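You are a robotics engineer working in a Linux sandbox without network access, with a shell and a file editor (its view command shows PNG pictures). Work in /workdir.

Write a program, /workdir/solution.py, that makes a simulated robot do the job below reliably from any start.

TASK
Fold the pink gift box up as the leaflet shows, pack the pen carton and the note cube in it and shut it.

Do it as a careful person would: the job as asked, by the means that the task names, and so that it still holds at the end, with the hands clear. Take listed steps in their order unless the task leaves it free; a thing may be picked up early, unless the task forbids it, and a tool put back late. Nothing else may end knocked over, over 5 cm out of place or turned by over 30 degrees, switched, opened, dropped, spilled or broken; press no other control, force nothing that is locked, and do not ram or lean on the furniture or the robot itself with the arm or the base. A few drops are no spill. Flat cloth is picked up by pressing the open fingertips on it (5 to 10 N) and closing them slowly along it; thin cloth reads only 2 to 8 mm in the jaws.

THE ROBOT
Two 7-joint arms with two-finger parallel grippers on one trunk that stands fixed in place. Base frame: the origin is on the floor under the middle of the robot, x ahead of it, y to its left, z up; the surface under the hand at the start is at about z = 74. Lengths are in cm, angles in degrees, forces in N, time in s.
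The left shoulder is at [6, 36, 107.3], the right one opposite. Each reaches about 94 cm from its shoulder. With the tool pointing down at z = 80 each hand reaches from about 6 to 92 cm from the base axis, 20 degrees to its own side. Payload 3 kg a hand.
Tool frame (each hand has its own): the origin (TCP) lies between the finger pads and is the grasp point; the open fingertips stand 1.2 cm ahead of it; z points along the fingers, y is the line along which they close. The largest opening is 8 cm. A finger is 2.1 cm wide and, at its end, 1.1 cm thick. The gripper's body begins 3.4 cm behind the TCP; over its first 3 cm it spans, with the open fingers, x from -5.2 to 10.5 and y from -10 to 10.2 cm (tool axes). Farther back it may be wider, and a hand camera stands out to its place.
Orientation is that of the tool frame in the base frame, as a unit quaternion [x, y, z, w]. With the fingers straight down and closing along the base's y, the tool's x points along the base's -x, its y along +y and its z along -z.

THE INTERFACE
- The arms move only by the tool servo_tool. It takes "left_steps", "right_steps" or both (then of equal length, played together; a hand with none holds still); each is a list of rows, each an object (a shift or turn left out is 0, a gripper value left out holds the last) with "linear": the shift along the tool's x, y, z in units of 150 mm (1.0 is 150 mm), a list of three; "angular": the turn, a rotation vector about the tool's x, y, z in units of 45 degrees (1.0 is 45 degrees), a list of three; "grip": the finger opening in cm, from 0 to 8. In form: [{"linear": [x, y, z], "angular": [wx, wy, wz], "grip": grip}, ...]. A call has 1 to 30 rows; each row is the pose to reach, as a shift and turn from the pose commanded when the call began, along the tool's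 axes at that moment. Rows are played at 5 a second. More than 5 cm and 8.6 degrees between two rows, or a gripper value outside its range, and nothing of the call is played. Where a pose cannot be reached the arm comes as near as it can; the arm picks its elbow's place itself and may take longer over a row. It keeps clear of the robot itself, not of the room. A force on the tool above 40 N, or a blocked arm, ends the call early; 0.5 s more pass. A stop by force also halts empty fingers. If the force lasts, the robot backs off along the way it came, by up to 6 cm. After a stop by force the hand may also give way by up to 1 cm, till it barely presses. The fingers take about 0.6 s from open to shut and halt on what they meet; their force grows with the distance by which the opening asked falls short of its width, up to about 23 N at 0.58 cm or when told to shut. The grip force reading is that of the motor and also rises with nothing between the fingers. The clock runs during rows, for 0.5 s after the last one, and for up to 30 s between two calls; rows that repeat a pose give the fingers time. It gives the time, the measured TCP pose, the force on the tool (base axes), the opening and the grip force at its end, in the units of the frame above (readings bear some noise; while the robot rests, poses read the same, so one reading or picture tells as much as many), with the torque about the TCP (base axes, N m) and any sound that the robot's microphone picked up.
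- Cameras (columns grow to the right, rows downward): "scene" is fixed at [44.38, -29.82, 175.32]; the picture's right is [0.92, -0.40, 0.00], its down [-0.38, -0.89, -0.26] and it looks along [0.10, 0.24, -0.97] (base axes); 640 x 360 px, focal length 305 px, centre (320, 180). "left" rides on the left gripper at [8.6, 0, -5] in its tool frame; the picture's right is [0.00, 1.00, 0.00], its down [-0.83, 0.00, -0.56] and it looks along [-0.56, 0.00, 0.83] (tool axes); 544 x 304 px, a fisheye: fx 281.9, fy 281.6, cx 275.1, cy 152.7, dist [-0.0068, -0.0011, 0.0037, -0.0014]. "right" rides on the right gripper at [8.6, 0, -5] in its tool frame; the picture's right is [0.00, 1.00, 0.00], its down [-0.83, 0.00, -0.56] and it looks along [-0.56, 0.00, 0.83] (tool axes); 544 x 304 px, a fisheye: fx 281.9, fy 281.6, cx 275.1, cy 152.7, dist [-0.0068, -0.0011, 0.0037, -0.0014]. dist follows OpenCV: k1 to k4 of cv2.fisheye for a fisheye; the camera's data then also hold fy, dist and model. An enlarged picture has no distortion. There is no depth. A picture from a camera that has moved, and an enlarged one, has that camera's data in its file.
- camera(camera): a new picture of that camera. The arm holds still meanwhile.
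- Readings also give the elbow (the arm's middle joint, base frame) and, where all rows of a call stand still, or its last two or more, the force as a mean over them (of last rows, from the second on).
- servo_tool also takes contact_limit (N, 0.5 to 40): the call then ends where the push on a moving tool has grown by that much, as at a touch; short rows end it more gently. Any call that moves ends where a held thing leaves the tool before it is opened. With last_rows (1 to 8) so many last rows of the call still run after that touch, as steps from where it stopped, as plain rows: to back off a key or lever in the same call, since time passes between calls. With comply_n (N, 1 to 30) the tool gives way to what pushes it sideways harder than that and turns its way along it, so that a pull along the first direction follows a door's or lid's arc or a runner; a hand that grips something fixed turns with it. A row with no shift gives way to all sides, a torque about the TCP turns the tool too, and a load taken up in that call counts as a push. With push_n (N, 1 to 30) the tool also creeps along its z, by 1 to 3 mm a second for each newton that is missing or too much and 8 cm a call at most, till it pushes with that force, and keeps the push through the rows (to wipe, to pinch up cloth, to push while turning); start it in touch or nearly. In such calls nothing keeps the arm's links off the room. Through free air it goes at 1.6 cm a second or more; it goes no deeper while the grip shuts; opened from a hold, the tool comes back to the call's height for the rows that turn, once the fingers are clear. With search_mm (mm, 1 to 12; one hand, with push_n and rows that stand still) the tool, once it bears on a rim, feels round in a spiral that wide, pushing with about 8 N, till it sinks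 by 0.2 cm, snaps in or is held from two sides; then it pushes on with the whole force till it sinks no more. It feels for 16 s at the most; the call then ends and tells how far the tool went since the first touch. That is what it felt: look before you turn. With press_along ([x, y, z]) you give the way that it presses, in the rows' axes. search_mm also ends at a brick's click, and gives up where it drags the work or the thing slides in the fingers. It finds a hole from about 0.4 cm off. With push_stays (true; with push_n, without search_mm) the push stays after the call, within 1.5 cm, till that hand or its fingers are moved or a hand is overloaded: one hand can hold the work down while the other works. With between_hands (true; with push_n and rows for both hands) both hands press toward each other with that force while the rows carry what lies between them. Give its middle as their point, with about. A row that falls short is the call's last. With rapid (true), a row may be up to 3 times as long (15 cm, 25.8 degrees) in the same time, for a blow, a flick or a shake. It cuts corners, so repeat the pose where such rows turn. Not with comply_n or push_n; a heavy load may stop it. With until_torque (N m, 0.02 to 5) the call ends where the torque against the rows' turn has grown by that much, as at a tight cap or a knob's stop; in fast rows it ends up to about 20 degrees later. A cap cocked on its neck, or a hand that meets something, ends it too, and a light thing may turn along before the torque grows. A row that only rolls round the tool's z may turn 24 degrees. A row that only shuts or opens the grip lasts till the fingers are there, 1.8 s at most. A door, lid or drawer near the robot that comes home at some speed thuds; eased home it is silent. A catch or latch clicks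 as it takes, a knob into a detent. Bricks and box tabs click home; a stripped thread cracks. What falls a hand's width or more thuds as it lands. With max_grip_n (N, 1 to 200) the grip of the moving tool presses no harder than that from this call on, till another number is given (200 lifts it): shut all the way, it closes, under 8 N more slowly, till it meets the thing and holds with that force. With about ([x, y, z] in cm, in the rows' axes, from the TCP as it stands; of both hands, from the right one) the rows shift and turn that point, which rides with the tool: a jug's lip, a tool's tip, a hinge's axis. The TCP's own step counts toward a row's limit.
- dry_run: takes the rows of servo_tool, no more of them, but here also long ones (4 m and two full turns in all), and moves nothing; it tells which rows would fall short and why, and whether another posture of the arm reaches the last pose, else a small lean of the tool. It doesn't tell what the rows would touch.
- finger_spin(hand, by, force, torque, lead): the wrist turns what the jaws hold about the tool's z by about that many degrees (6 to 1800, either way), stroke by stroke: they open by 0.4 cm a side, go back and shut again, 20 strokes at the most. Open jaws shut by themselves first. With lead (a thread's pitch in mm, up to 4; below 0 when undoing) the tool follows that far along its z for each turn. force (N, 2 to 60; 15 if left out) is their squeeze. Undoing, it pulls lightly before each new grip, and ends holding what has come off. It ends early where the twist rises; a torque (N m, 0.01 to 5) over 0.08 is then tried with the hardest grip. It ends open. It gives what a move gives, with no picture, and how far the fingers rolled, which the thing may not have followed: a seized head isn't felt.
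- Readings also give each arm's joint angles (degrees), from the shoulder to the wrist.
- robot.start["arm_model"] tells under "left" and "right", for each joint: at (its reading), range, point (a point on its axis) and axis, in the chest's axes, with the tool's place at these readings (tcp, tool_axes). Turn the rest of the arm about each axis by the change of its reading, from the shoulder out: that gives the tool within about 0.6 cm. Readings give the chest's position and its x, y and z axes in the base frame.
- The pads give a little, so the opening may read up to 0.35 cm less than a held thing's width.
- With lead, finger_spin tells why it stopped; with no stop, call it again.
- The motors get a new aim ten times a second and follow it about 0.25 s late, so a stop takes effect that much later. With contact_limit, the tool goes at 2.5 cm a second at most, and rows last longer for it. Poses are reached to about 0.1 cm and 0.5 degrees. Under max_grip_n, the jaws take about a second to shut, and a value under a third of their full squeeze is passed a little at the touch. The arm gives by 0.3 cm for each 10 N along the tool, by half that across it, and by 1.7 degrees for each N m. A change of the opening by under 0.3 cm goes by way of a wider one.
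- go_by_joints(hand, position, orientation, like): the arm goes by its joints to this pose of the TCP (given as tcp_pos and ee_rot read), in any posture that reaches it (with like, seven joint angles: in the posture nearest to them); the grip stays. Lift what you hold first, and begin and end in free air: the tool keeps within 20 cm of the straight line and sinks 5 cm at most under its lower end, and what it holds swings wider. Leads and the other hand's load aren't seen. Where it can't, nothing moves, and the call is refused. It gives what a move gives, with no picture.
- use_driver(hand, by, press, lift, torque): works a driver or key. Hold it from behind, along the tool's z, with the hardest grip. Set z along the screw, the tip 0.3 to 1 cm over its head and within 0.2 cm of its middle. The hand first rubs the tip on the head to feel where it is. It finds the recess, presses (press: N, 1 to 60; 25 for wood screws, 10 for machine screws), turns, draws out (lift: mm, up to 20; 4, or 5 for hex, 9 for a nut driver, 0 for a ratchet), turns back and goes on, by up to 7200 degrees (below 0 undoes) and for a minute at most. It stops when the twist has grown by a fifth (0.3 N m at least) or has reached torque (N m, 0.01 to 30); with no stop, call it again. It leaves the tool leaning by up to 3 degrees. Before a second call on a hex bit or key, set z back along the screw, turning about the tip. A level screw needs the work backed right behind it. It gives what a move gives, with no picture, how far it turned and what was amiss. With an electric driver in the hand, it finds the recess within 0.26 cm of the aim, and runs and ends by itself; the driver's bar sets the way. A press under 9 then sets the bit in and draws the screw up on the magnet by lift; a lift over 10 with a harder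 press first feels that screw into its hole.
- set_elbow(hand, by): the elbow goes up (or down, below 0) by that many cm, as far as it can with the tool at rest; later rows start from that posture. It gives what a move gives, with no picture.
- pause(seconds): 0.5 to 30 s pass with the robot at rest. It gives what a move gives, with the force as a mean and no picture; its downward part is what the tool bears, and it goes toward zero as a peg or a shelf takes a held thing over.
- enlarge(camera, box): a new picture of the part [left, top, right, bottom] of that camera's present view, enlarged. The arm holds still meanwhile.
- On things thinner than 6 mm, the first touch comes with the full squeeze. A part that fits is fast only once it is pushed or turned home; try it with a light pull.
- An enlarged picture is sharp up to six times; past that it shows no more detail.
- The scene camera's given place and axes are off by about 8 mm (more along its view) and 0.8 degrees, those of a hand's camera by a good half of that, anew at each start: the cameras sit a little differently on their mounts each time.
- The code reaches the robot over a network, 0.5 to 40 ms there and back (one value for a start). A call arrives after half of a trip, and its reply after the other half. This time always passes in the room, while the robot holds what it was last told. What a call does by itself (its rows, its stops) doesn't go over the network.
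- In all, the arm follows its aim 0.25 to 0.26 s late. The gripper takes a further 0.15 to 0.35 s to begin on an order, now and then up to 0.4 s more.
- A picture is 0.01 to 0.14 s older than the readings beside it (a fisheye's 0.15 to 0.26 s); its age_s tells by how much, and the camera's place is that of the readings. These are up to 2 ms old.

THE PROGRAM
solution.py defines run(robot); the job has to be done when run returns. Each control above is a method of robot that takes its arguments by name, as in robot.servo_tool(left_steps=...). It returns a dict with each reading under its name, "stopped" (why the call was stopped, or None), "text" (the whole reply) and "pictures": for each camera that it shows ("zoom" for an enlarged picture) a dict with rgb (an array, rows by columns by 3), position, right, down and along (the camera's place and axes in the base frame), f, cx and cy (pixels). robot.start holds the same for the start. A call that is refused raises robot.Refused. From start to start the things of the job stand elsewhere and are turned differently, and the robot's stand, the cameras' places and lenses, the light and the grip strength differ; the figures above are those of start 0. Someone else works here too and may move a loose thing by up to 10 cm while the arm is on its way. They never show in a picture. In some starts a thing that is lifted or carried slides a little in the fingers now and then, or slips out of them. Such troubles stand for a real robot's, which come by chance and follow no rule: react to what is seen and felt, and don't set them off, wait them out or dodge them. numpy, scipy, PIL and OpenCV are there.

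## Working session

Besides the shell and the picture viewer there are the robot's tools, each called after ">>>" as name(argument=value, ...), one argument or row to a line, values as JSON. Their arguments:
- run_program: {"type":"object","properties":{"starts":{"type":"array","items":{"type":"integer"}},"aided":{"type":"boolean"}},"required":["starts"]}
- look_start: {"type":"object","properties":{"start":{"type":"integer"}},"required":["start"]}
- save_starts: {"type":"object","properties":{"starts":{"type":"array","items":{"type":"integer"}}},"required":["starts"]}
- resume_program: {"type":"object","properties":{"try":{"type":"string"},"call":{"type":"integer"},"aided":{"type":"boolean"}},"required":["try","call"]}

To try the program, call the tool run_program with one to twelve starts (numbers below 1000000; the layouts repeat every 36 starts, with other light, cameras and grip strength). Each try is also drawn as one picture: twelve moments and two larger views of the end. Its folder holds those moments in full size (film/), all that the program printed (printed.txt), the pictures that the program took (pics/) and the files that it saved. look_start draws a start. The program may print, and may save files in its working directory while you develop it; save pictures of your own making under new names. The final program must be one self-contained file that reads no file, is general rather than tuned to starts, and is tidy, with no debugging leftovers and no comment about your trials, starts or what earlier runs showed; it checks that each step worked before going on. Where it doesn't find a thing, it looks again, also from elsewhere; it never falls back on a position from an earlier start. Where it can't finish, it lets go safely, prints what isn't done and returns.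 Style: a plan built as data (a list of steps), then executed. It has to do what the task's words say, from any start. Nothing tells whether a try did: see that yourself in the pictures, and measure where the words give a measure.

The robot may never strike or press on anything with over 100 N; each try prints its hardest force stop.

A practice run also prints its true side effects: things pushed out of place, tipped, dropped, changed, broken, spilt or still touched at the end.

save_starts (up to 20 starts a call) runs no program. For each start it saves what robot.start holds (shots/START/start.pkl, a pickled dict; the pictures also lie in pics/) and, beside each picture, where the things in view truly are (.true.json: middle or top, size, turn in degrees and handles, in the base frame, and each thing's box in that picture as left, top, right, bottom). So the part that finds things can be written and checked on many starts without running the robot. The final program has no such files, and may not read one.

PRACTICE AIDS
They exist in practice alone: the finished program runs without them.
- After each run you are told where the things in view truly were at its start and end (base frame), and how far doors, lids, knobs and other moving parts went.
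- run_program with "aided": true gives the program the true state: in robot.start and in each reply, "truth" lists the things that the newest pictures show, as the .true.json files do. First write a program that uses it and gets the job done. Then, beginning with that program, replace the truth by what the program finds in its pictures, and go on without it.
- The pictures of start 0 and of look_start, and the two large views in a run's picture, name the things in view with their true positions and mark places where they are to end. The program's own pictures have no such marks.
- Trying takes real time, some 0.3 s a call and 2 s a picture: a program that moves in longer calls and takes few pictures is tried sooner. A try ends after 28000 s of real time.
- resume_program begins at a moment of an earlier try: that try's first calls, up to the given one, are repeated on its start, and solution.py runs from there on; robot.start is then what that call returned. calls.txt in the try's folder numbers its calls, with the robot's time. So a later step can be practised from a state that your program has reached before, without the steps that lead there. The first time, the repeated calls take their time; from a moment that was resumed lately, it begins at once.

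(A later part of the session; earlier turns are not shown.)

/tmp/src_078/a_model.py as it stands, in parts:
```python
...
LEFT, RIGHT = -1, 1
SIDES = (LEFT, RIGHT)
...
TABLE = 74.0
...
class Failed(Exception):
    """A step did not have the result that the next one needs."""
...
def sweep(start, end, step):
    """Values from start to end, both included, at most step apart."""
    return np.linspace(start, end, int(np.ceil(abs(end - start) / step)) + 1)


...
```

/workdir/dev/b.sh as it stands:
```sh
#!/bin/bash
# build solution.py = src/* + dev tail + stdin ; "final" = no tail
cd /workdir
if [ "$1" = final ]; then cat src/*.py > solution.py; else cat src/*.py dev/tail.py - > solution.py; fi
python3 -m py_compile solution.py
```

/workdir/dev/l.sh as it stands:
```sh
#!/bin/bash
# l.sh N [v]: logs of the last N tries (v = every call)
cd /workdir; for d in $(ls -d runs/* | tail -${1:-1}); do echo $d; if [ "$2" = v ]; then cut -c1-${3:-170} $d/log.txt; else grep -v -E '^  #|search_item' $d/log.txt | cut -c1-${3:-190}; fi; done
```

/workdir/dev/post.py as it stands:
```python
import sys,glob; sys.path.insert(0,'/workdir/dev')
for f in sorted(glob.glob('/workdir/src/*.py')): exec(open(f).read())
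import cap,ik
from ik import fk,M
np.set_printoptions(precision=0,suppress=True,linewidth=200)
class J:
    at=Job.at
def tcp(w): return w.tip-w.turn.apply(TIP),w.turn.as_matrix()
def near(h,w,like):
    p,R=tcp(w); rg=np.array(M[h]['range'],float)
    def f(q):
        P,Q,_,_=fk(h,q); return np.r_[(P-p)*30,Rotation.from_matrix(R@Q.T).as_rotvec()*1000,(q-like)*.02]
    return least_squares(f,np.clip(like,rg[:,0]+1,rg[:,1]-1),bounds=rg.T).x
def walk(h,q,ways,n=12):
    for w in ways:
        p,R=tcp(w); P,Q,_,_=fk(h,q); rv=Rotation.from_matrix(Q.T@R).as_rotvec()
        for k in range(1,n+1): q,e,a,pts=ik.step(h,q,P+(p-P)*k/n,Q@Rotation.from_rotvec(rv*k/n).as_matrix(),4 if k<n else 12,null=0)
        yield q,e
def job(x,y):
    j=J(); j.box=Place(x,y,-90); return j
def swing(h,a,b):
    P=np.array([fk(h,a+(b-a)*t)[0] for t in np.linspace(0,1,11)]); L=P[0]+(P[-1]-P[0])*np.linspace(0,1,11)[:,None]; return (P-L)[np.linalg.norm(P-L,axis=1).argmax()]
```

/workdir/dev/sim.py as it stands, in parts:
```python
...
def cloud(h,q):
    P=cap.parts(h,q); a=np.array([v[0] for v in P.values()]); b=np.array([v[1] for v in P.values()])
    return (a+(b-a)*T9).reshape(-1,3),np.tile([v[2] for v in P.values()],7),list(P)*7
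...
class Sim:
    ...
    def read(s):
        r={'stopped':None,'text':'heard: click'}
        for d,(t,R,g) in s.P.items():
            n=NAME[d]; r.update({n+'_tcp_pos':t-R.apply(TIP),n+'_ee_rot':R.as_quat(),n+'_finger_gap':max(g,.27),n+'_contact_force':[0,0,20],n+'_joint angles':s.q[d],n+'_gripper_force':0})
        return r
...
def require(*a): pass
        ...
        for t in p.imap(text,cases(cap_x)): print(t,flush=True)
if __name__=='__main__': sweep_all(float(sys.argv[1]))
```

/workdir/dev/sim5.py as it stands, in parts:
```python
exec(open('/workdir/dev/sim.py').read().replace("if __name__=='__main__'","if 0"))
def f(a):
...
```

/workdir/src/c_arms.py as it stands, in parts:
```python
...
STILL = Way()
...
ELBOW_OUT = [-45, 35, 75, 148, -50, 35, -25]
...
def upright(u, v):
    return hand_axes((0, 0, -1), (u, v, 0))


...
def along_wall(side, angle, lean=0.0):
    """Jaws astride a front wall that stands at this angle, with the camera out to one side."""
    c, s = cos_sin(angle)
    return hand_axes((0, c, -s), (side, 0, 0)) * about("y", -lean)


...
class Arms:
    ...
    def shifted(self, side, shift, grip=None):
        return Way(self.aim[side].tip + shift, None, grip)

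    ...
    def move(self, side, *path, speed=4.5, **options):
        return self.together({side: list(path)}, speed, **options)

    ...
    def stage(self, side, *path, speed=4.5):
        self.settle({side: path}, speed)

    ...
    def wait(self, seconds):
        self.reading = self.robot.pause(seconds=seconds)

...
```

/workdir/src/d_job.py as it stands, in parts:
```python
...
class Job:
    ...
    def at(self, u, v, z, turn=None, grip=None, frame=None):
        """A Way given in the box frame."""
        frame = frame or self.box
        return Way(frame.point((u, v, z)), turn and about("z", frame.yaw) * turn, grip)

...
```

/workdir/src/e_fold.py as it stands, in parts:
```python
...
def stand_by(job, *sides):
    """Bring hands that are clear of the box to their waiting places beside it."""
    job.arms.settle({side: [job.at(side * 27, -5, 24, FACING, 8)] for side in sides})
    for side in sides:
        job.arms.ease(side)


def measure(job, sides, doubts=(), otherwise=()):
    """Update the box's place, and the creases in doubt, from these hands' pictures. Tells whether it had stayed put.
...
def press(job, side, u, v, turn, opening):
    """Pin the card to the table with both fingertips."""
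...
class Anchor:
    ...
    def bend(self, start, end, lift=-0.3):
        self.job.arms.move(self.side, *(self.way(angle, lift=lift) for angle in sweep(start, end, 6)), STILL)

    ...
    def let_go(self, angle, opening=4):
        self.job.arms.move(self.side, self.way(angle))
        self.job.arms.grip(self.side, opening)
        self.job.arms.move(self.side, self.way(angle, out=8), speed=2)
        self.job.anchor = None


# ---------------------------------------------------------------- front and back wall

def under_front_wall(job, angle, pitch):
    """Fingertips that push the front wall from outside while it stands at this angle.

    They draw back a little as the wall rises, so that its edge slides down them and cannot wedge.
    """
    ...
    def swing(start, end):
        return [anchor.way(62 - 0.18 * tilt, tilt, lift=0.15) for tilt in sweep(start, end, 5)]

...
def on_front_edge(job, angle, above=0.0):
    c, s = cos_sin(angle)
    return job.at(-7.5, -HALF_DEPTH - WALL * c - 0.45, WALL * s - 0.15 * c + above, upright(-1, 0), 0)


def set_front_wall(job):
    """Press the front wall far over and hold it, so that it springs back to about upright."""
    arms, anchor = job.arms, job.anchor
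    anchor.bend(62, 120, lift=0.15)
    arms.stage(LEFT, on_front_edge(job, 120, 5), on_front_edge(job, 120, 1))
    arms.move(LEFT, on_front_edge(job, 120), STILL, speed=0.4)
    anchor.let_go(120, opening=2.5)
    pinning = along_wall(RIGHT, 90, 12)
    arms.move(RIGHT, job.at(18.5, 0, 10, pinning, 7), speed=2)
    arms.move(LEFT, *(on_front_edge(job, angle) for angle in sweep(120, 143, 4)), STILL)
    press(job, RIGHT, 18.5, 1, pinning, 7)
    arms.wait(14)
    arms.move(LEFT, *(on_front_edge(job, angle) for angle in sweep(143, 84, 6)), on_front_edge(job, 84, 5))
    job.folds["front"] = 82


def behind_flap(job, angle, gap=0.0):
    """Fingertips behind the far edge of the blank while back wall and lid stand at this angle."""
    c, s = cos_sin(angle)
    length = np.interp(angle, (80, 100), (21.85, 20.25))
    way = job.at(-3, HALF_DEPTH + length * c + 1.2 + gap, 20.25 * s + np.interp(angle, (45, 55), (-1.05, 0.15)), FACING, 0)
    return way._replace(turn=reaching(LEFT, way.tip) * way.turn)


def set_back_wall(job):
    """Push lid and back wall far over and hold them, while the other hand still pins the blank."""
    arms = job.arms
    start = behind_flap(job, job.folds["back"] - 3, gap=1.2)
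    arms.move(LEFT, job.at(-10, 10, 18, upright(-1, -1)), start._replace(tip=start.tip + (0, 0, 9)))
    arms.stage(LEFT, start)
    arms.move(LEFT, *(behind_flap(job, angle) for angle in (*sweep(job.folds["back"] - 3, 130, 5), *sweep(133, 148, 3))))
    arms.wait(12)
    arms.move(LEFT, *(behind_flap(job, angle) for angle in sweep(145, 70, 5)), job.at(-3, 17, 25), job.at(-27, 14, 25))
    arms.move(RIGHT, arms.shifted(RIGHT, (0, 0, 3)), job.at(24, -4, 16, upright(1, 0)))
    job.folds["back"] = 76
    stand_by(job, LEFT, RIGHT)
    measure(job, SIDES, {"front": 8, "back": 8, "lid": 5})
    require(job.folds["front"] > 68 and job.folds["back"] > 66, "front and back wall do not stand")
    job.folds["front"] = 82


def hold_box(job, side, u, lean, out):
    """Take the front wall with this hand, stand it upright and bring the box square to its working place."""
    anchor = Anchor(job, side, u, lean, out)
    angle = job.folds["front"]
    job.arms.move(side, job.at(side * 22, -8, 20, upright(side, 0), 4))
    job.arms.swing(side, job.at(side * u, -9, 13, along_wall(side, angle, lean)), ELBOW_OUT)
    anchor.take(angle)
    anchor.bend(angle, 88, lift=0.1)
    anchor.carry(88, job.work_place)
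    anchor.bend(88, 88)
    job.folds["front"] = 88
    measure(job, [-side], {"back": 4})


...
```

View /workdir/dev/v.png

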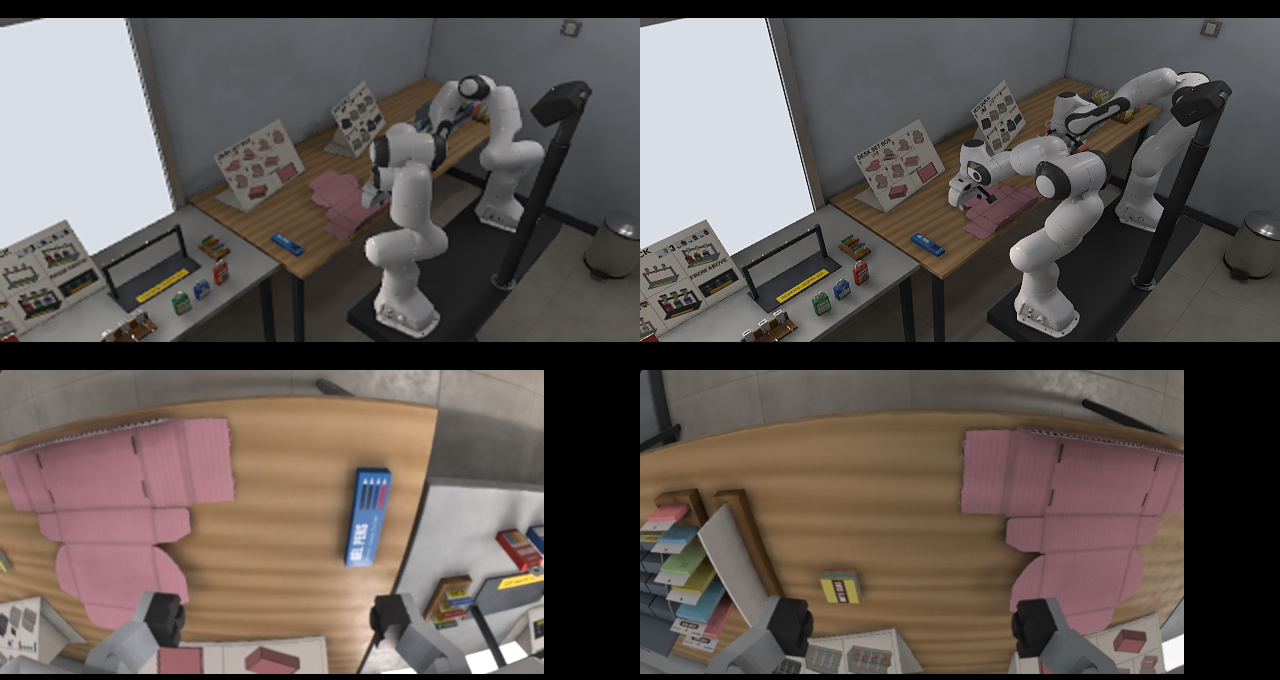

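```bash
cd /workdir; python3 - <<'E'
p='src/e_fold.py'; s=open(p).read()
s=s.replace("""    anchor.bend(62, 120, lift=0.15)
    arms.stage(LEFT, on_front_edge(job, 120, 5), on_front_edge(job, 120, 1))
    arms.move(LEFT, on_front_edge(job, 120), STILL, speed=0.4)
    anchor.let_go(120, opening=2.5)
    pinning = along_wall(RIGHT, 90, 12)
    arms.move(RIGHT, job.at(18.5, 0, 10, pinning, 7), speed=2)
    arms.move(LEFT, *(on_front_edge(job, angle) for angle in sweep(120, 143, 4)), STILL)
    press(job, RIGHT, 18.5, 1, pinning, 7)
""","""    anchor.bend(62, 120, lift=0.15)
    job.folds["front"] = 120
    measure(job, [LEFT])
    arms.stage(LEFT, on_front_edge(job, 120, 5), on_front_edge(job, 120, 1))
    arms.move(LEFT, on_front_edge(job, 120), STILL, speed=0.4)
    anchor.let_go(120, opening=2.5)
    arms.move(RIGHT, job.at(18.5, 0, 10, PINNING_FLAP, 7), speed=2)
    arms.move(LEFT, *(on_front_edge(job, angle) for angle in sweep(120, 143, 4)), STILL)
    press(job, RIGHT, 18.5, 1, PINNING_FLAP, 7)
""")
s=s.replace("""# ---------------------------------------------------------------- front and back wall

""","""# ---------------------------------------------------------------- front and back wall

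PINNING_FLAP = along_wall(RIGHT, 90, 12)


""")
old=s[s.index("def set_back_wall(job):"):s.index("def hold_box(")]
new='''def push_back_wall_over(job):
    """Push lid and back wall far over and hold them, while the other hand pins the blank."""
    arms, resting = job.arms, job.folds["back"] - 3
    start = behind_flap(job, resting, gap=1.2)
    arms.move(LEFT, job.at(-10, 10, max(18, start.tip[2] - TABLE + 6), upright(-1, -1)), start._replace(tip=start.tip + (0, 0, 9)))
    arms.stage(LEFT, start)
    arms.move(LEFT, *(behind_flap(job, angle) for angle in (*sweep(resting, 130, 5), *sweep(133, 148, 3))))
    arms.wait(12)
    arms.move(LEFT, *(behind_flap(job, angle) for angle in sweep(145, 70, 5)), job.at(-3, 17, 25), job.at(-27, 14, 25))
    arms.move(RIGHT, arms.shifted(RIGHT, (0, 0, 3)), job.at(24, -4, 16, upright(1, 0)))
    stand_by(job, LEFT, RIGHT)


def set_back_wall(job):
    for _ in range(3):
        push_back_wall_over(job)
        job.folds.update(back=76, lid=0)
        measure(job, SIDES, {"front": 8, "back": 8, "lid": 5}, [{"back": angle} for angle in (20, 40, 58)])
        require(job.folds["front"] > 68, "the front wall does not stand")
        job.folds["front"] = 82
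        if job.folds["back"] > 66:
            return
        job.arms.move(RIGHT, job.at(22, -1, 16, PINNING_FLAP, 7))
        press(job, RIGHT, 18.5, 1, PINNING_FLAP, 7)
    raise Failed("the back wall does not stand")


'''
s=s.replace(old,new)
open(p,'w').write(s)
E
echo "def run(robot): dev(robot,0,10,peek=False)" | dev/b.sh; cat dev/res.py; ls runs/085_start47
```

```text
import sys,glob,base64,zlib,subprocess
# usage: res.py <try> <step number in that try> [last] [step number now]
t,k=sys.argv[1],int(sys.argv[2]); last=sys.argv[3] if len(sys.argv)>3 else 'None'; now=sys.argv[4] if len(sys.argv)>4 else k
f=sorted(glob.glob(f'/workdir/runs/{t}/state_{k}_*.pkl'))[0]; n=int(f.split('_')[-1][:-4])
S=base64.b64encode(zlib.compress(open(f,'rb').read())).decode()
subprocess.run(['/workdir/dev/b.sh'],input=f"def run(robot): dev(robot,{now},{last},'{S}',{n})\n",text=True); print('resume',t,'call',n)
calls.txt
film
film.png
jlog.txt
log.txt
pics
printed.txt
solution.py
state_1_10.pkl
state_2_21.pkl
state_3_41.pkl
state_4_68.pkl
state_5_81.pkl
state_6_90.pkl
state_7_100.pkl
state_8_112.pkl
```

```bash
cd /workdir; python3 dev/res.py 085_start47 8 10
```

```text
resume 085_start47 call 112
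```

>>> resume_program(
  try="085_start47",
  call=112,
  aided=true,
)

```text
start 47: the program ran to its end; ended at 260 s after 20 calls; force stops 0; side effects: desk set flap is still touched; desk set right inner is still touched; picture: runs/086_start47/film.png
truly, at the start (base frame, cm): pink gift box middle [55.0, -5.7, 74.1], turned -97.0 degrees; pen carton middle [57.6, 25.2, 74.8], turned 177.0 degrees; pink gift box inside top [55.4, -5.8, 74.3], turned -97.0 degrees; note cube middle [66.1, -30.0, 75.2], turned 160.0 degrees; pink gift box left inner wall middle [57.2, 12.9, 74.1], turned to 0.0 degrees (shut 90.0, open 0.0); pink gift box left wall top middle [56.9, 9.8, 74.1], turned to 0.0 degrees (shut 90.0, open 0.0); pink gift box left outer wall middle [56.5, 6.8, 74.1], turned to -0.0 degrees (shut 90.0, open 0.0); pink gift box left front ear middle [48.0, 7.3, 74.1], turned to -0.0 degrees (shut 90.0, open 0.0); pink gift box right inner wall middle [52.7, -24.3, 74.1], turned to 0.0 degrees (shut 90.0, open 0.0); pink gift box right wall top middle [53.1, -21.3, 74.1], turned to 0.0 degrees (shut 90.0, open 0.0); header sign middle [58.5, -52.5, 78.8], turned 0.0 degrees; pink gift box left back ear middle [64.9, 5.2, 74.1], turned to 0.0 degrees (shut 90.0, open 0.0); pink gift box right outer wall middle [53.4, -18.2, 74.1], turned to -0.0 degrees (shut 90.0, open 0.0); pink gift box right back ear middle [62.0, -18.8, 74.1], turned to 0.0 degrees (shut 90.0, open 0.0); pink gift box right front ear middle [45.0, -16.7, 74.1], turned to -0.0 degrees (shut 90.0, open 0.0); sign holder middle [58.5, -52.5, 75.0], turned -90.0 degrees
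truly, at the end (base frame, cm): pink gift box middle [46.9, 0.4, 74.2], turned -90.0 degrees; pen carton middle [55.4, 39.0, 74.8], turned 180.0 degrees; pink gift box inside top [47.3, 0.4, 74.3], turned -90.0 degrees; note cube middle [64.5, -38.2, 75.2], turned 180.0 degrees; pink gift box right inner wall middle [47.0, -18.3, 74.1], turned to 0.4 degrees (shut 90.0, open 0.0); pink gift box right wall top middle [47.0, -15.3, 74.1], turned to -0.3 degrees (shut 90.0, open 0.0); pink gift box tuck flap middle [50.8, 0.4, 93.4], turned to 1.8 degrees (shut 90.0, open 0.0); pink gift box right outer wall middle [46.9, -12.2, 74.1], turned to -0.0 degrees (shut 90.0, open 0.0); pink gift box right back ear middle [52.9, -11.7, 76.8], turned to 0.2 degrees (shut 90.0, open 0.0); pink gift box right front ear middle [40.7, -11.7, 76.7], turned to -0.9 degrees (shut 90.0, open 0.0); pink gift box lid middle [52.1, 0.4, 85.3], turned to 10.0 degrees (shut 90.0, open 0.0); pink gift box left lid wing middle [52.0, 11.1, 85.5], turned to 1.2 degrees (shut 90.0, open 0.0); pink gift box right lid wing middle [52.1, -10.3, 85.5], turned to 0.1 degrees (shut 90.0, open 0.0); pink gift box back wall middle [52.9, 0.4, 76.9], turned to 88.5 degrees (shut 90.0, open 0.0); pink gift box front wall middle [40.6, 0.4, 76.9], turned to 82.7 degrees (shut 90.0, open 0.0); pink gift box left back ear middle [52.8, 12.5, 76.8], turned to 1.1 degrees (shut 90.0, open 0.0)
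truly, parts that move: pink gift box left inner wall turns from 90 (shut) to 0 (open) degrees: 0 at the start, 0 to 0.1 on the way, 0.1 at the end; pink gift box left wall top turns from 90 (shut) to 0 (open) degrees: 0 at the start, -0.1 to 0 on the way, -0 at the end; pink gift box left outer wall turns from 90 (shut) to 0 (open) degrees: -0 at the start, -0 to 2.2 on the way, 0.2 at the end; pink gift box left front ear turns from 90 (shut) to 0 (open) degrees: -0 at the start, -6.7 to -0 on the way, -0.9 at the end; pink gift box right inner wall turns from 90 (shut) to 0 (open) degrees: 0 at the start, 0 to 0.5 on the way, 0.4 at the end; pink gift box right wall top turns from 90 (shut) to 0 (open) degrees: 0 at the start, -0.3 to 0.2 on the way, -0.3 at the end; pink gift box left back ear turns from 90 (shut) to 0 (open) degrees: 0 at the start, 0 to 2.6 on the way, 1.1 at the end; pink gift box right outer wall turns from 90 (shut) to 0 (open) degrees: -0 at the start, -0.7 to 0.3 on the way, -0 at the end
FAILED stand the back wall up a pose is out of the arm's reach
```

```bash
cd /workdir; dev/l.sh 1 v 140
```

```text
runs/086_start47
== 8 stand the back wall up after call 112 t=0 box(46.8, 0.4, -90.0, 0) fw=83 lbe=1 lfe=-1 rfe=-1 row=-1
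  #114 l(-2.9,28.9,13.7) g0.0 [rF[2 -7 25]] bw=19
  #115 l(-2.9,28.9,4.6) g0.0 [rF[3 -7 24]] 
  #116 l(-2.8,-9.9,11.1) g0.0 [rF[3 -6 24]] 
  #118 l(-26.3,14.2,25.4) g0.0 [rF[2 -7 24]] 
  #119 r(24.2,-4.2,15.8) g7.01 
  #120 l(-26.8,-4.7,24.0) g7.96 r(27.2,-5.0,23.9) g8.01 
  #121 r(27.2,-5.0,23.8) g8.01 
    fit_box [46.7 0.4 -90.1] err [-0.1 0 -0.1] share 0.68 {'front': 80, 'back': 20, 'lid': 55}
    fit_box [46.7 0.3 -90.1] err [-0.1 -0.1 -0.1] share 0.84 {'front': 81, 'back': 19, 'lid': 0}
    fit_box [46.7 0.3 -90.1] err [-0.1 -0.1 -0.1] share 0.84 {'front': 80, 'back': 19, 'lid': 0}
    fit_box [46.7 0.4 -90.1] err [-0.1 0 -0.1] share 0.67 {'front': 81, 'back': 20, 'lid': -323}
  #124 r(22.1,-1.1,16.1) g6.98 
  #125 r(18.5,0.7,1.7) g6.98 
  #126 r(18.3,1.1,0.48) F[-2 -7 19] g6.97 
  #127 l(-3.3,29.1,13.5) g0.03 [rF[-1 -5 18]] 
  #128 l(-2.9,29.2,4.8) g0.03 [rF[0 -6 19]] 
! #129 l(-3.3,6.7,20.2) g0.03 J[ 34  13   1 120   0  47  35] [rF[-2 -6 20]] left hand out of reach, approached as far as the arm can: row 17
! #130 l(-3.3,6.7,20.2) g0.03 J[ 34  13   1 120   0  47  34] [rF[0 -7 18]] left hand out of reach, approached as far as the arm can: row 1 (
! #131 l(-3.0,5.1,20.4) g0.03 J[ 30   8   4 128  16  38  21] [rF[-1 -7 17]] left hand out of reach, approached as far as the arm can: row 4 
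! #132 l(-3.0,5.1,20.4) g0.03 J[ 30   8   4 128  16  38  21] [rF[-1 -6 18]] left hand out of reach, approached as far as the arm can: row 1 
FAILED 8 stand the back wall up OutOfReach("a pose is out of the arm's reach") 
```

```bash
cd /workdir; grep '^!' runs/086_start47/log.txt | cut -c100-330; grep -E '^(11[0-6]|12[5-9]|13.) ' runs/085_start47/jlog.txt runs/086_start47/jlog.txt | cut -d: -f2 | cut -c1-100
```

```text
 approached as far as the arm can: row 17 (row 17: the arm would meet the other arm; short by 1.5 cm and 0.0 degrees) bw=83 l=11 tf=2
approached as far as the arm can: row 1 (row 1: the arm would meet the other arm; short by 0.7 cm and 3.0 degrees) 
 approached as far as the arm can: row 4 (row 4: the arm would meet the other arm; short by 1.5 cm and 0.0 degrees) bw=88
 approached as far as the arm can: row 1 (row 1: the arm would meet the other arm; short by 1.7 cm and 6.0 degrees) 
110 l [17, 24, 16, 138, -19, 20, -42] 29.7 r [-31, 37, 38, 141, -53, 13, -35] 1.0 servo_tool
112 l [13, 8, 24, 148, -8, 25, -47] 28.9 r [-31, 37, 38, 141, -53, 13, -35] 0.8 servo_tool
113 l [22, 52, 5, 67, -4, 56, 26] 29.5 r [-31, 37, 38, 141, -53, 13, -35] 1.2 servo_tool
114 l [23, 61, 4, 65, -4, 49, 26] 29.7 r [-31, 37, 38, 141, -53, 13, -35] 0.4 servo_tool
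115 l [32, 8, 13, 146, -4, 27, 47] 29.4 r [-31, 37, 38, 141, -53, 13, -35] 0.9 servo_tool
114 l [23, 52, 4, 66, -4, 56, 26] 29.0 r [-27, 35, 36, 142, -47, 11, -40] 0.0 servo_tool
115 l [23, 61, 4, 65, -4, 49, 26] 29.4 r [-27, 35, 35, 142, -47, 11, -40] 0.9 servo_tool
116 l [33, 8, 12, 146, -4, 27, 47] 29.1 r [-27, 35, 35, 142, -47, 11, -40] 0.0 servo_tool
125 l [11, -22, 2, 154, 1, 48, 11] 0.1 r [32, 23, -5, 142, 55, 16, -117] 0.1 servo_tool
126 l [11, -22, 2, 154, 1, 48, 11] 0.1 r [30, 26, -3, 140, 57, 15, -118] 0.0 servo_tool
127 l [25, 52, 0, 67, 0, 59, 25] 30.2 r [30, 26, -3, 140, 57, 15, -118] 0.0 servo_tool
128 l [25, 60, 0, 64, 0, 53, 25] 30.8 r [30, 26, -3, 140, 57, 15, -118] 0.0 servo_tool
129 l [34, 13, 1, 120, 0, 47, 35] 30.1 r [30, 26, -3, 140, 57, 15, -118] 0.1 servo_tool
130 l [34, 13, 1, 120, 0, 47, 34] 30.8 r [30, 26, -3, 140, 57, 15, -118] 0.2 servo_tool
131 l [30, 8, 4, 128, 16, 38, 21] 30.3 r [30, 26, -3, 140, 57, 15, -118] 0.1 servo_tool
132 l [30, 8, 4, 128, 16, 38, 21] 30.1 r [30, 26, -3, 140, 57, 15, -118] 0.1 servo_tool
```

```bash
cd /workdir; python3 dev/cap.py runs/085_* runs/082_start39 runs/086_start47 2>&1 | cut -c1-260; for d in runs/085_*; do n=$(grep '^== 8' $d/log.txt | sed 's/.*after call \([0-9]*\).*/\1/'); awk -v n=$n '$1==n+3' $d/jlog.txt; done
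```

```text
runs/085_start36 gaps 3:2.6(bulge/l7#27)
   limits 
runs/085_start37 gaps 
   limits 
runs/085_start43 gaps 
   limits 
runs/085_start44 gaps 
   limits 2r:J4=7#31 9r:J4=6#102
runs/085_start45 gaps 
   limits 
runs/085_start46 gaps 
   limits 
runs/085_start47 gaps 
   limits 
runs/085_start58 gaps 
   limits 
runs/082_start39 gaps 
   limits 
runs/086_start47 gaps 
   limits 
97 l [31, 15, 9, 136, -4, 30, 43] 24.9 r [-31, 44, 41, 128, -45, 22, -47] 0.0 servo_tool
99 l [32, 10, 12, 142, -4, 29, 47] 16.4 r [-29, 38, 38, 137, -45, 15, -44] 0.1 servo_tool
107 l [30, 3, 11, 154, -1, 24, 41] 19.7 r [-27, 41, 42, 136, -59, 17, -26] 0.0 servo_tool
94 l [33, 4, 17, 152, -2, 24, 51] 25.1 r [-26, 32, 34, 148, -55, 7, -32] 0.1 servo_tool
106 l [62, 6, -13, 148, 4, 25, 45] 27.7 r [-28, 35, 36, 144, -51, 10, -37] 0.0 servo_tool
110 l [31, 8, 15, 146, -5, 26, 50] 16.1 r [-30, 36, 37, 142, -50, 12, -38] 0.0 servo_tool
115 l [32, 8, 13, 146, -4, 27, 47] 29.4 r [-31, 37, 38, 141, -53, 13, -35] 0.9 servo_tool
116 l [49, 7, -2, 148, 1, 25, 46] 32.1 r [-28, 35, 36, 143, -48, 10, -40] 0.0 servo_tool
```

```bash
cd /workdir; cat > dev/g8.py <<'E'
exec(open('/workdir/dev/sim.py').read().replace("if __name__=='__main__'","if 0"))
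def gap(l,r):
    (a,ra,n),(b,w,m)=cloud('left',np.array(l,float)),cloud('right',np.array(r,float)); D=np.linalg.norm(a[:,None]-b,axis=-1)-ra[:,None]-w
    i,k=np.unravel_index(D.argmin(),D.shape); return '%s/%s %.1f'%(n[i],m[k],D[i,k])
print(gap([34,13,1,120,0,47,35],[30,26,-3,140,57,15,-118]),gap([30,8,4,128,16,38,21],[30,26,-3,140,57,15,-118]))
for r in ([-31,37,38,141,-53,13,-35],[-26,32,34,148,-55,7,-32]):
  print([gap(l,r) for l in ([34,13,1,120,0,47,35],[33,8,5,132,-2,40,40],[32,8,13,146,-4,27,47])])
E
python3 dev/g8.py; sed -n 1,30p dev/cap.py | cut -c1-260
```

```text
hand/bulge 4.2 hand/bulge 5.2
['hand/l7 13.3', 'hand/l6 12.9', 'hand/hand 13.5']
['hand/l7 14.1', 'hand/l6 12.4', 'hand/l7 11.4']
import sys,re; sys.path.insert(0,'/workdir/dev')
from ik import *
np.set_printoptions(precision=1,suppress=True,linewidth=200)
def parts(h,q):
    P,R,pts,ax=fk(h,q); s=-1 if h=='left' else 1; j6=pts[5]; n=s*ax[5]; a5=ax[4]*np.sign(ax[4]@(j6-pts[3]))
    z=R[:,2]; y=R[:,1]; x=R[:,0]; top=P-z*21
    return {'bulge':(j6+n*3,j6+n*8.5,4.5),'strut':(j6+n*8-a5*5,j6+n*8-a5*20,3),'fore':(j6-a5*22,j6-a5*32,6),'elbow':(pts[3]-ax[3]*6,pts[3]+ax[3]*6,6),
            'l6':(j6,top,4.5),'l7':(P-z*25,P-z*12,4.4),'hand':(P-z*7-y*6.5,P-z*7+y*6.5,3.6),'cam':(P-z*6.5+x*9.3,P-z*8+x*3,1.6),'black':(P-z*6.2-x*3.6,P-z*6.2,1.8)}
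def gap(ql,qr):
    A,B=parts('left',ql),parts('right',qr); t=np.linspace(0,1,9)[:,None]; best=(99,)
    for a,(p,q,r) in A.items():
        for b,(u,v,w) in B.items():
            d=np.linalg.norm((p+(q-p)*t)[:,None]-(u+(v-u)*t)[None],axis=-1).min()-r-w
            if d<best[0]: best=(round(d,1),a,b)
    return best
def margin(h,q):
    rg=np.array(M[h]['range']); m=np.minimum(q-rg[:,0],rg[:,1]-q); return m.min(),m.argmin()+1
def scan(d,lim=4):
    steps=[(int(m[2]),m[1]) for m in re.finditer(r'== (\d+) .*after call (\d+)',open(d+'/log.txt').read())]; out={}; mar={}
    for l in open(d+'/jlog.txt'):
        n=int(l.split()[0]); ql,qr=[np.array(eval(x)) for x in re.findall(r'\[[^\]]*\]',l)]; st=[s for c,s in steps if c<n][-1]
        g=gap(ql,qr)
        if g[0]<lim and g[0]<out.get(st,(99,))[0]: out[st]=(*g,n)
        for h,q in (('left',ql),('right',qr)):
            m,j=margin(h,q)
            if m<8 and m<mar.get((st,h[0]),(99,))[0]: mar[st,h[0]]=(m,f'J{j}',n)
    print(d,'gaps',' '.join(f"{k}:{v[0]}({v[1]}/{v[2]}#{v[3]})" for k,v in out.items())); print('   limits',' '.join(f"{k[0]}{k[1]}:{v[1]}={v[0]:.0f}#{v[2]}" for k,v in mar.items()))
if __name__=='__main__':
    if len(sys.argv)>1:
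        for d in sys.argv[1:]: scan(d)
```

```bash
cd /workdir; python3 - <<'E'
p='src/e_fold.py'; s=open(p).read()
s=s.replace("""        job.arms.move(RIGHT, job.at(22, -1, 16, PINNING_FLAP, 7))
""","""        job.arms.move(RIGHT, job.at(24, -3, 20, upright(1, 0), 7))
        job.arms.swing(RIGHT, job.at(20, 0, 16, PINNING_FLAP), ELBOW_OUT)
""")
open(p,'w').write(s)
E
python3 dev/res.py 085_start47 8 10
```

```text
resume 085_start47 call 112
```

>>> resume_program(
  try="085_start47",
  call=112,
  aided=true,
)

```text
start 47: the program ran to its end; ended at 314 s after 38 calls; force stops 0; side effects: desk set front is still touched; picture: runs/087_start47/film.png
truly, at the start (base frame, cm): pink gift box middle [55.0, -5.7, 74.1], turned -97.0 degrees; pen carton middle [57.6, 25.2, 74.8], turned 177.0 degrees; pink gift box inside top [55.4, -5.8, 74.3], turned -97.0 degrees; note cube middle [66.1, -30.0, 75.2], turned 160.0 degrees; pink gift box left inner wall middle [57.2, 12.9, 74.1], turned to 0.0 degrees (shut 90.0, open 0.0); pink gift box left wall top middle [56.9, 9.8, 74.1], turned to 0.0 degrees (shut 90.0, open 0.0); pink gift box left outer wall middle [56.5, 6.8, 74.1], turned to -0.0 degrees (shut 90.0, open 0.0); pink gift box left front ear middle [48.0, 7.3, 74.1], turned to -0.0 degrees (shut 90.0, open 0.0); pink gift box right inner wall middle [52.7, -24.3, 74.1], turned to 0.0 degrees (shut 90.0, open 0.0); pink gift box right wall top middle [53.1, -21.3, 74.1], turned to 0.0 degrees (shut 90.0, open 0.0); header sign middle [58.5, -52.5, 78.8], turned 0.0 degrees; pink gift box left back ear middle [64.9, 5.2, 74.1], turned to 0.0 degrees (shut 90.0, open 0.0); pink gift box right outer wall middle [53.4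, -18.2, 74.1], turned to -0.0 degrees (shut 90.0, open 0.0); pink gift box right back ear middle [62.0, -18.8, 74.1], turned to 0.0 degrees (shut 90.0, open 0.0); pink gift box right front ear middle [45.0, -16.7, 74.1], turned to -0.0 degrees (shut 90.0, open 0.0); sign holder middle [58.5, -52.5, 75.0], turned -90.0 degrees
truly, at the end (base frame, cm): pink gift box middle [55.0, 0.4, 74.1], turned -90.0 degrees; pen carton middle [55.4, 39.0, 74.8], turned 180.0 degrees; pink gift box inside top [55.4, 0.4, 74.3], turned -90.0 degrees; pink gift box right front ear middle [48.9, -11.7, 76.8], turned to -0.9 degrees (shut 90.0, open 0.0); pink gift box front wall middle [48.9, 0.4, 76.9], turned to 87.6 degrees (shut 90.0, open 0.0); pink gift box right outer wall middle [55.0, -12.2, 74.2], turned to 0.1 degrees (shut 90.0, open 0.0); pink gift box right wall top middle [55.0, -15.3, 74.2], turned to -0.3 degrees (shut 90.0, open 0.0); pink gift box right inner wall middle [55.0, -18.3, 74.2], turned to 0.3 degrees (shut 90.0, open 0.0); pink gift box right back ear middle [61.5, -11.7, 76.7], turned to -1.0 degrees (shut 90.0, open 0.0); pink gift box back wall middle [61.5, 0.4, 76.8], turned to 76.9 degrees (shut 90.0, open 0.0); pink gift box right lid wing middle [63.0, -10.3, 85.3], turned to 0.1 degrees (shut 90.0, open 0.0); pink gift box lid middle [63.0, 0.4, 85.2], turned to 4.2 degrees (shut 90.0, open 0.0); pink gift box left front ear middle [48.9, 12.5, 76.8], turned to -0.9 degrees (shut 90.0, open 0.0); pink gift box left outer wall middle [54.9, 13.0, 74.2], turned to 0.4 degrees (shut 90.0, open 0.0); pink gift box tuck flap middle [64.2, 0.4, 93.2], turned to 1.5 degrees (shut 90.0, open 0.0); pink gift box left back ear middle [61.5, 12.5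, 76.7], turned to -1.0 degrees (shut 90.0, open 0.0)
truly, parts that move: pink gift box left inner wall turns from 90 (shut) to 0 (open) degrees: 0 at the start, 0 to 0.1 on the way, 0.1 at the end; pink gift box left wall top turns from 90 (shut) to 0 (open) degrees: 0 at the start, 0 to 0 on the way, -0 at the end; pink gift box left outer wall turns from 90 (shut) to 0 (open) degrees: -0 at the start, -0 to 0.4 on the way, 0.4 at the end; pink gift box left front ear turns from 90 (shut) to 0 (open) degrees: -0 at the start, -1 to -0 on the way, -0.9 at the end; pink gift box right inner wall turns from 90 (shut) to 0 (open) degrees: 0 at the start, 0 to 0.5 on the way, 0.3 at the end; pink gift box right wall top turns from 90 (shut) to 0 (open) degrees: 0 at the start, -0.3 to 0.1 on the way, -0.3 at the end; pink gift box left back ear turns from 90 (shut) to 0 (open) degrees: 0 at the start, -1.1 to 1.2 on the way, -1 at the end; pink gift box right outer wall turns from 90 (shut) to 0 (open) degrees: -0 at the start, -0.7 to 0.1 on the way, 0.1 at the end
```

```bash
cd /workdir; dev/l.sh 1 v 140 | tail -28
```

```text
  #124 r(24.1,-2.9,19.9) g6.98 
  #125 r(19.9,0.0,15.9) g6.98 
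  #126 r(18.7,0.8,1.7) g6.98 
  #127 r(18.4,1.1,0.45) F[5 -5 21] g6.97 
  #128 l(-3.3,29.2,13.6) g0.0 [rF[4 -6 21]] 
  #129 l(-2.9,29.3,4.8) g0.0 [rF[6 -5 21]] 
  #130 l(-3.2,-10.3,10.8) g0.0 [rF[3 -3 21]] bw=137 l=16 rbe=-2 tf=2
  #132 l(-27.1,14.4,24.9) g0.0 [rF[3 -4 21]] bw=80 lbe=-1 l=5
  #133 r(23.7,-3.6,16.0) g7.0 
  #134 l(-27.5,-5.3,23.8) g8.0 r(26.9,-4.9,23.9) g8.0 
  #135 r(26.9,-4.9,23.9) g8.0 
    fit_box [46.7 0.5 -89.7] err [-0.1 0.1 0.3] share 0.97 {'front': 75, 'back': 78, 'lid': 8}
    fit_box [46.7 0.5 -89.8] err [-0.1 0.1 0.2] share 0.75 {'front': 75, 'back': 78, 'lid': -79}
    fit_box [46.7 0.5 -89.8] err [-0.1 0.1 0.2] share 0.78 {'front': 75, 'back': 78, 'lid': -29}
    fit_box [46.7 0.5 -89.8] err [-0.1 0.1 0.2] share 0.78 {'front': 75, 'back': 78, 'lid': -29}
== 9 hold the box with the right hand after call 137 t=293.7 box(46.8, 0.4, -90.0, 0) lbe=-1 lfe=-1 llw=1 rbe=-1 rfe=-1
  #139 r(22.0,-8.1,20.0) g3.98 
  #140 r(7.0,-9.0,13.0) g3.98 
  #141 r(7.0,-6.9,8.0) g3.98 
    fit_box [46.7 0.5 -89.8] err [-0.1 0.1 0.2] share 0.93 {}
  #143 r(7.1,-6.4,2.4) g3.98 
  #144 r(7.1,-6.5,2.4) g0.24 box(46.4, 0.4, -90.0, 0) 
  #145 r(7.1,-6.0,2.5) g0.24 box(46.7, 0.4, -90.0, 0) bw=77 fw=87
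  #146 r(7.1,-6.0,2.5) g0.24 
  #147 r(7.2,-6.0,2.5) g0.24 box(55.0, 0.3, -90.0, 0) 
  #148 r(7.1,-6.0,2.4) F[1 -1 7] g0.24 
    fit_box [54.8 0.5 -89.9] err [-0.2 0.1 0.1] share 0.63 {'back': 74}
== END 150 314.0 box(55.0, 0.4, -90.0, 0) bw=77 fw=88 lfe=-1 l=4 rbe=-1 rfe=-1 tf=2
```

```bash
cd /workdir; grep -h "'front': .*'back': .*'lid'" runs/08[25]*/log.txt | sed "s/.*share//" | sort -k3 | head -30 | tr '\n' ';' | cut -c1-900; sed -i 's/require(job.folds\["front"\] > 68, /require(job.folds["front"] > 62, /' src/e_fold.py
echo "def run(robot): dev(robot,peek=False)" | dev/b.sh
```

```text
 0.96 {'front': 75, 'back': 77, 'lid': 5}; 0.97 {'front': 76, 'back': 77, 'lid': 4}; 0.96 {'front': 76, 'back': 77, 'lid': 5}; 0.95 {'front': 76, 'back': 77, 'lid': 7}; 0.95 {'front': 76, 'back': 77, 'lid': 7}; 0.95 {'front': 76, 'back': 77, 'lid': 7}; 0.95 {'front': 76, 'back': 78, 'lid': 7}; 0.95 {'front': 76, 'back': 78, 'lid': 7}; 0.95 {'front': 76, 'back': 78, 'lid': 7}; 0.65 {'front': 77, 'back': 19, 'lid': 56}; 0.97 {'front': 77, 'back': 77, 'lid': 10}; 0.96 {'front': 77, 'back': 78, 'lid': 4}; 0.96 {'front': 77, 'back': 78, 'lid': 7}; 0.95 {'front': 78, 'back': 78, 'lid': 3}; 0.87 {'front': 79, 'back': 78, 'lid': 7};
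```

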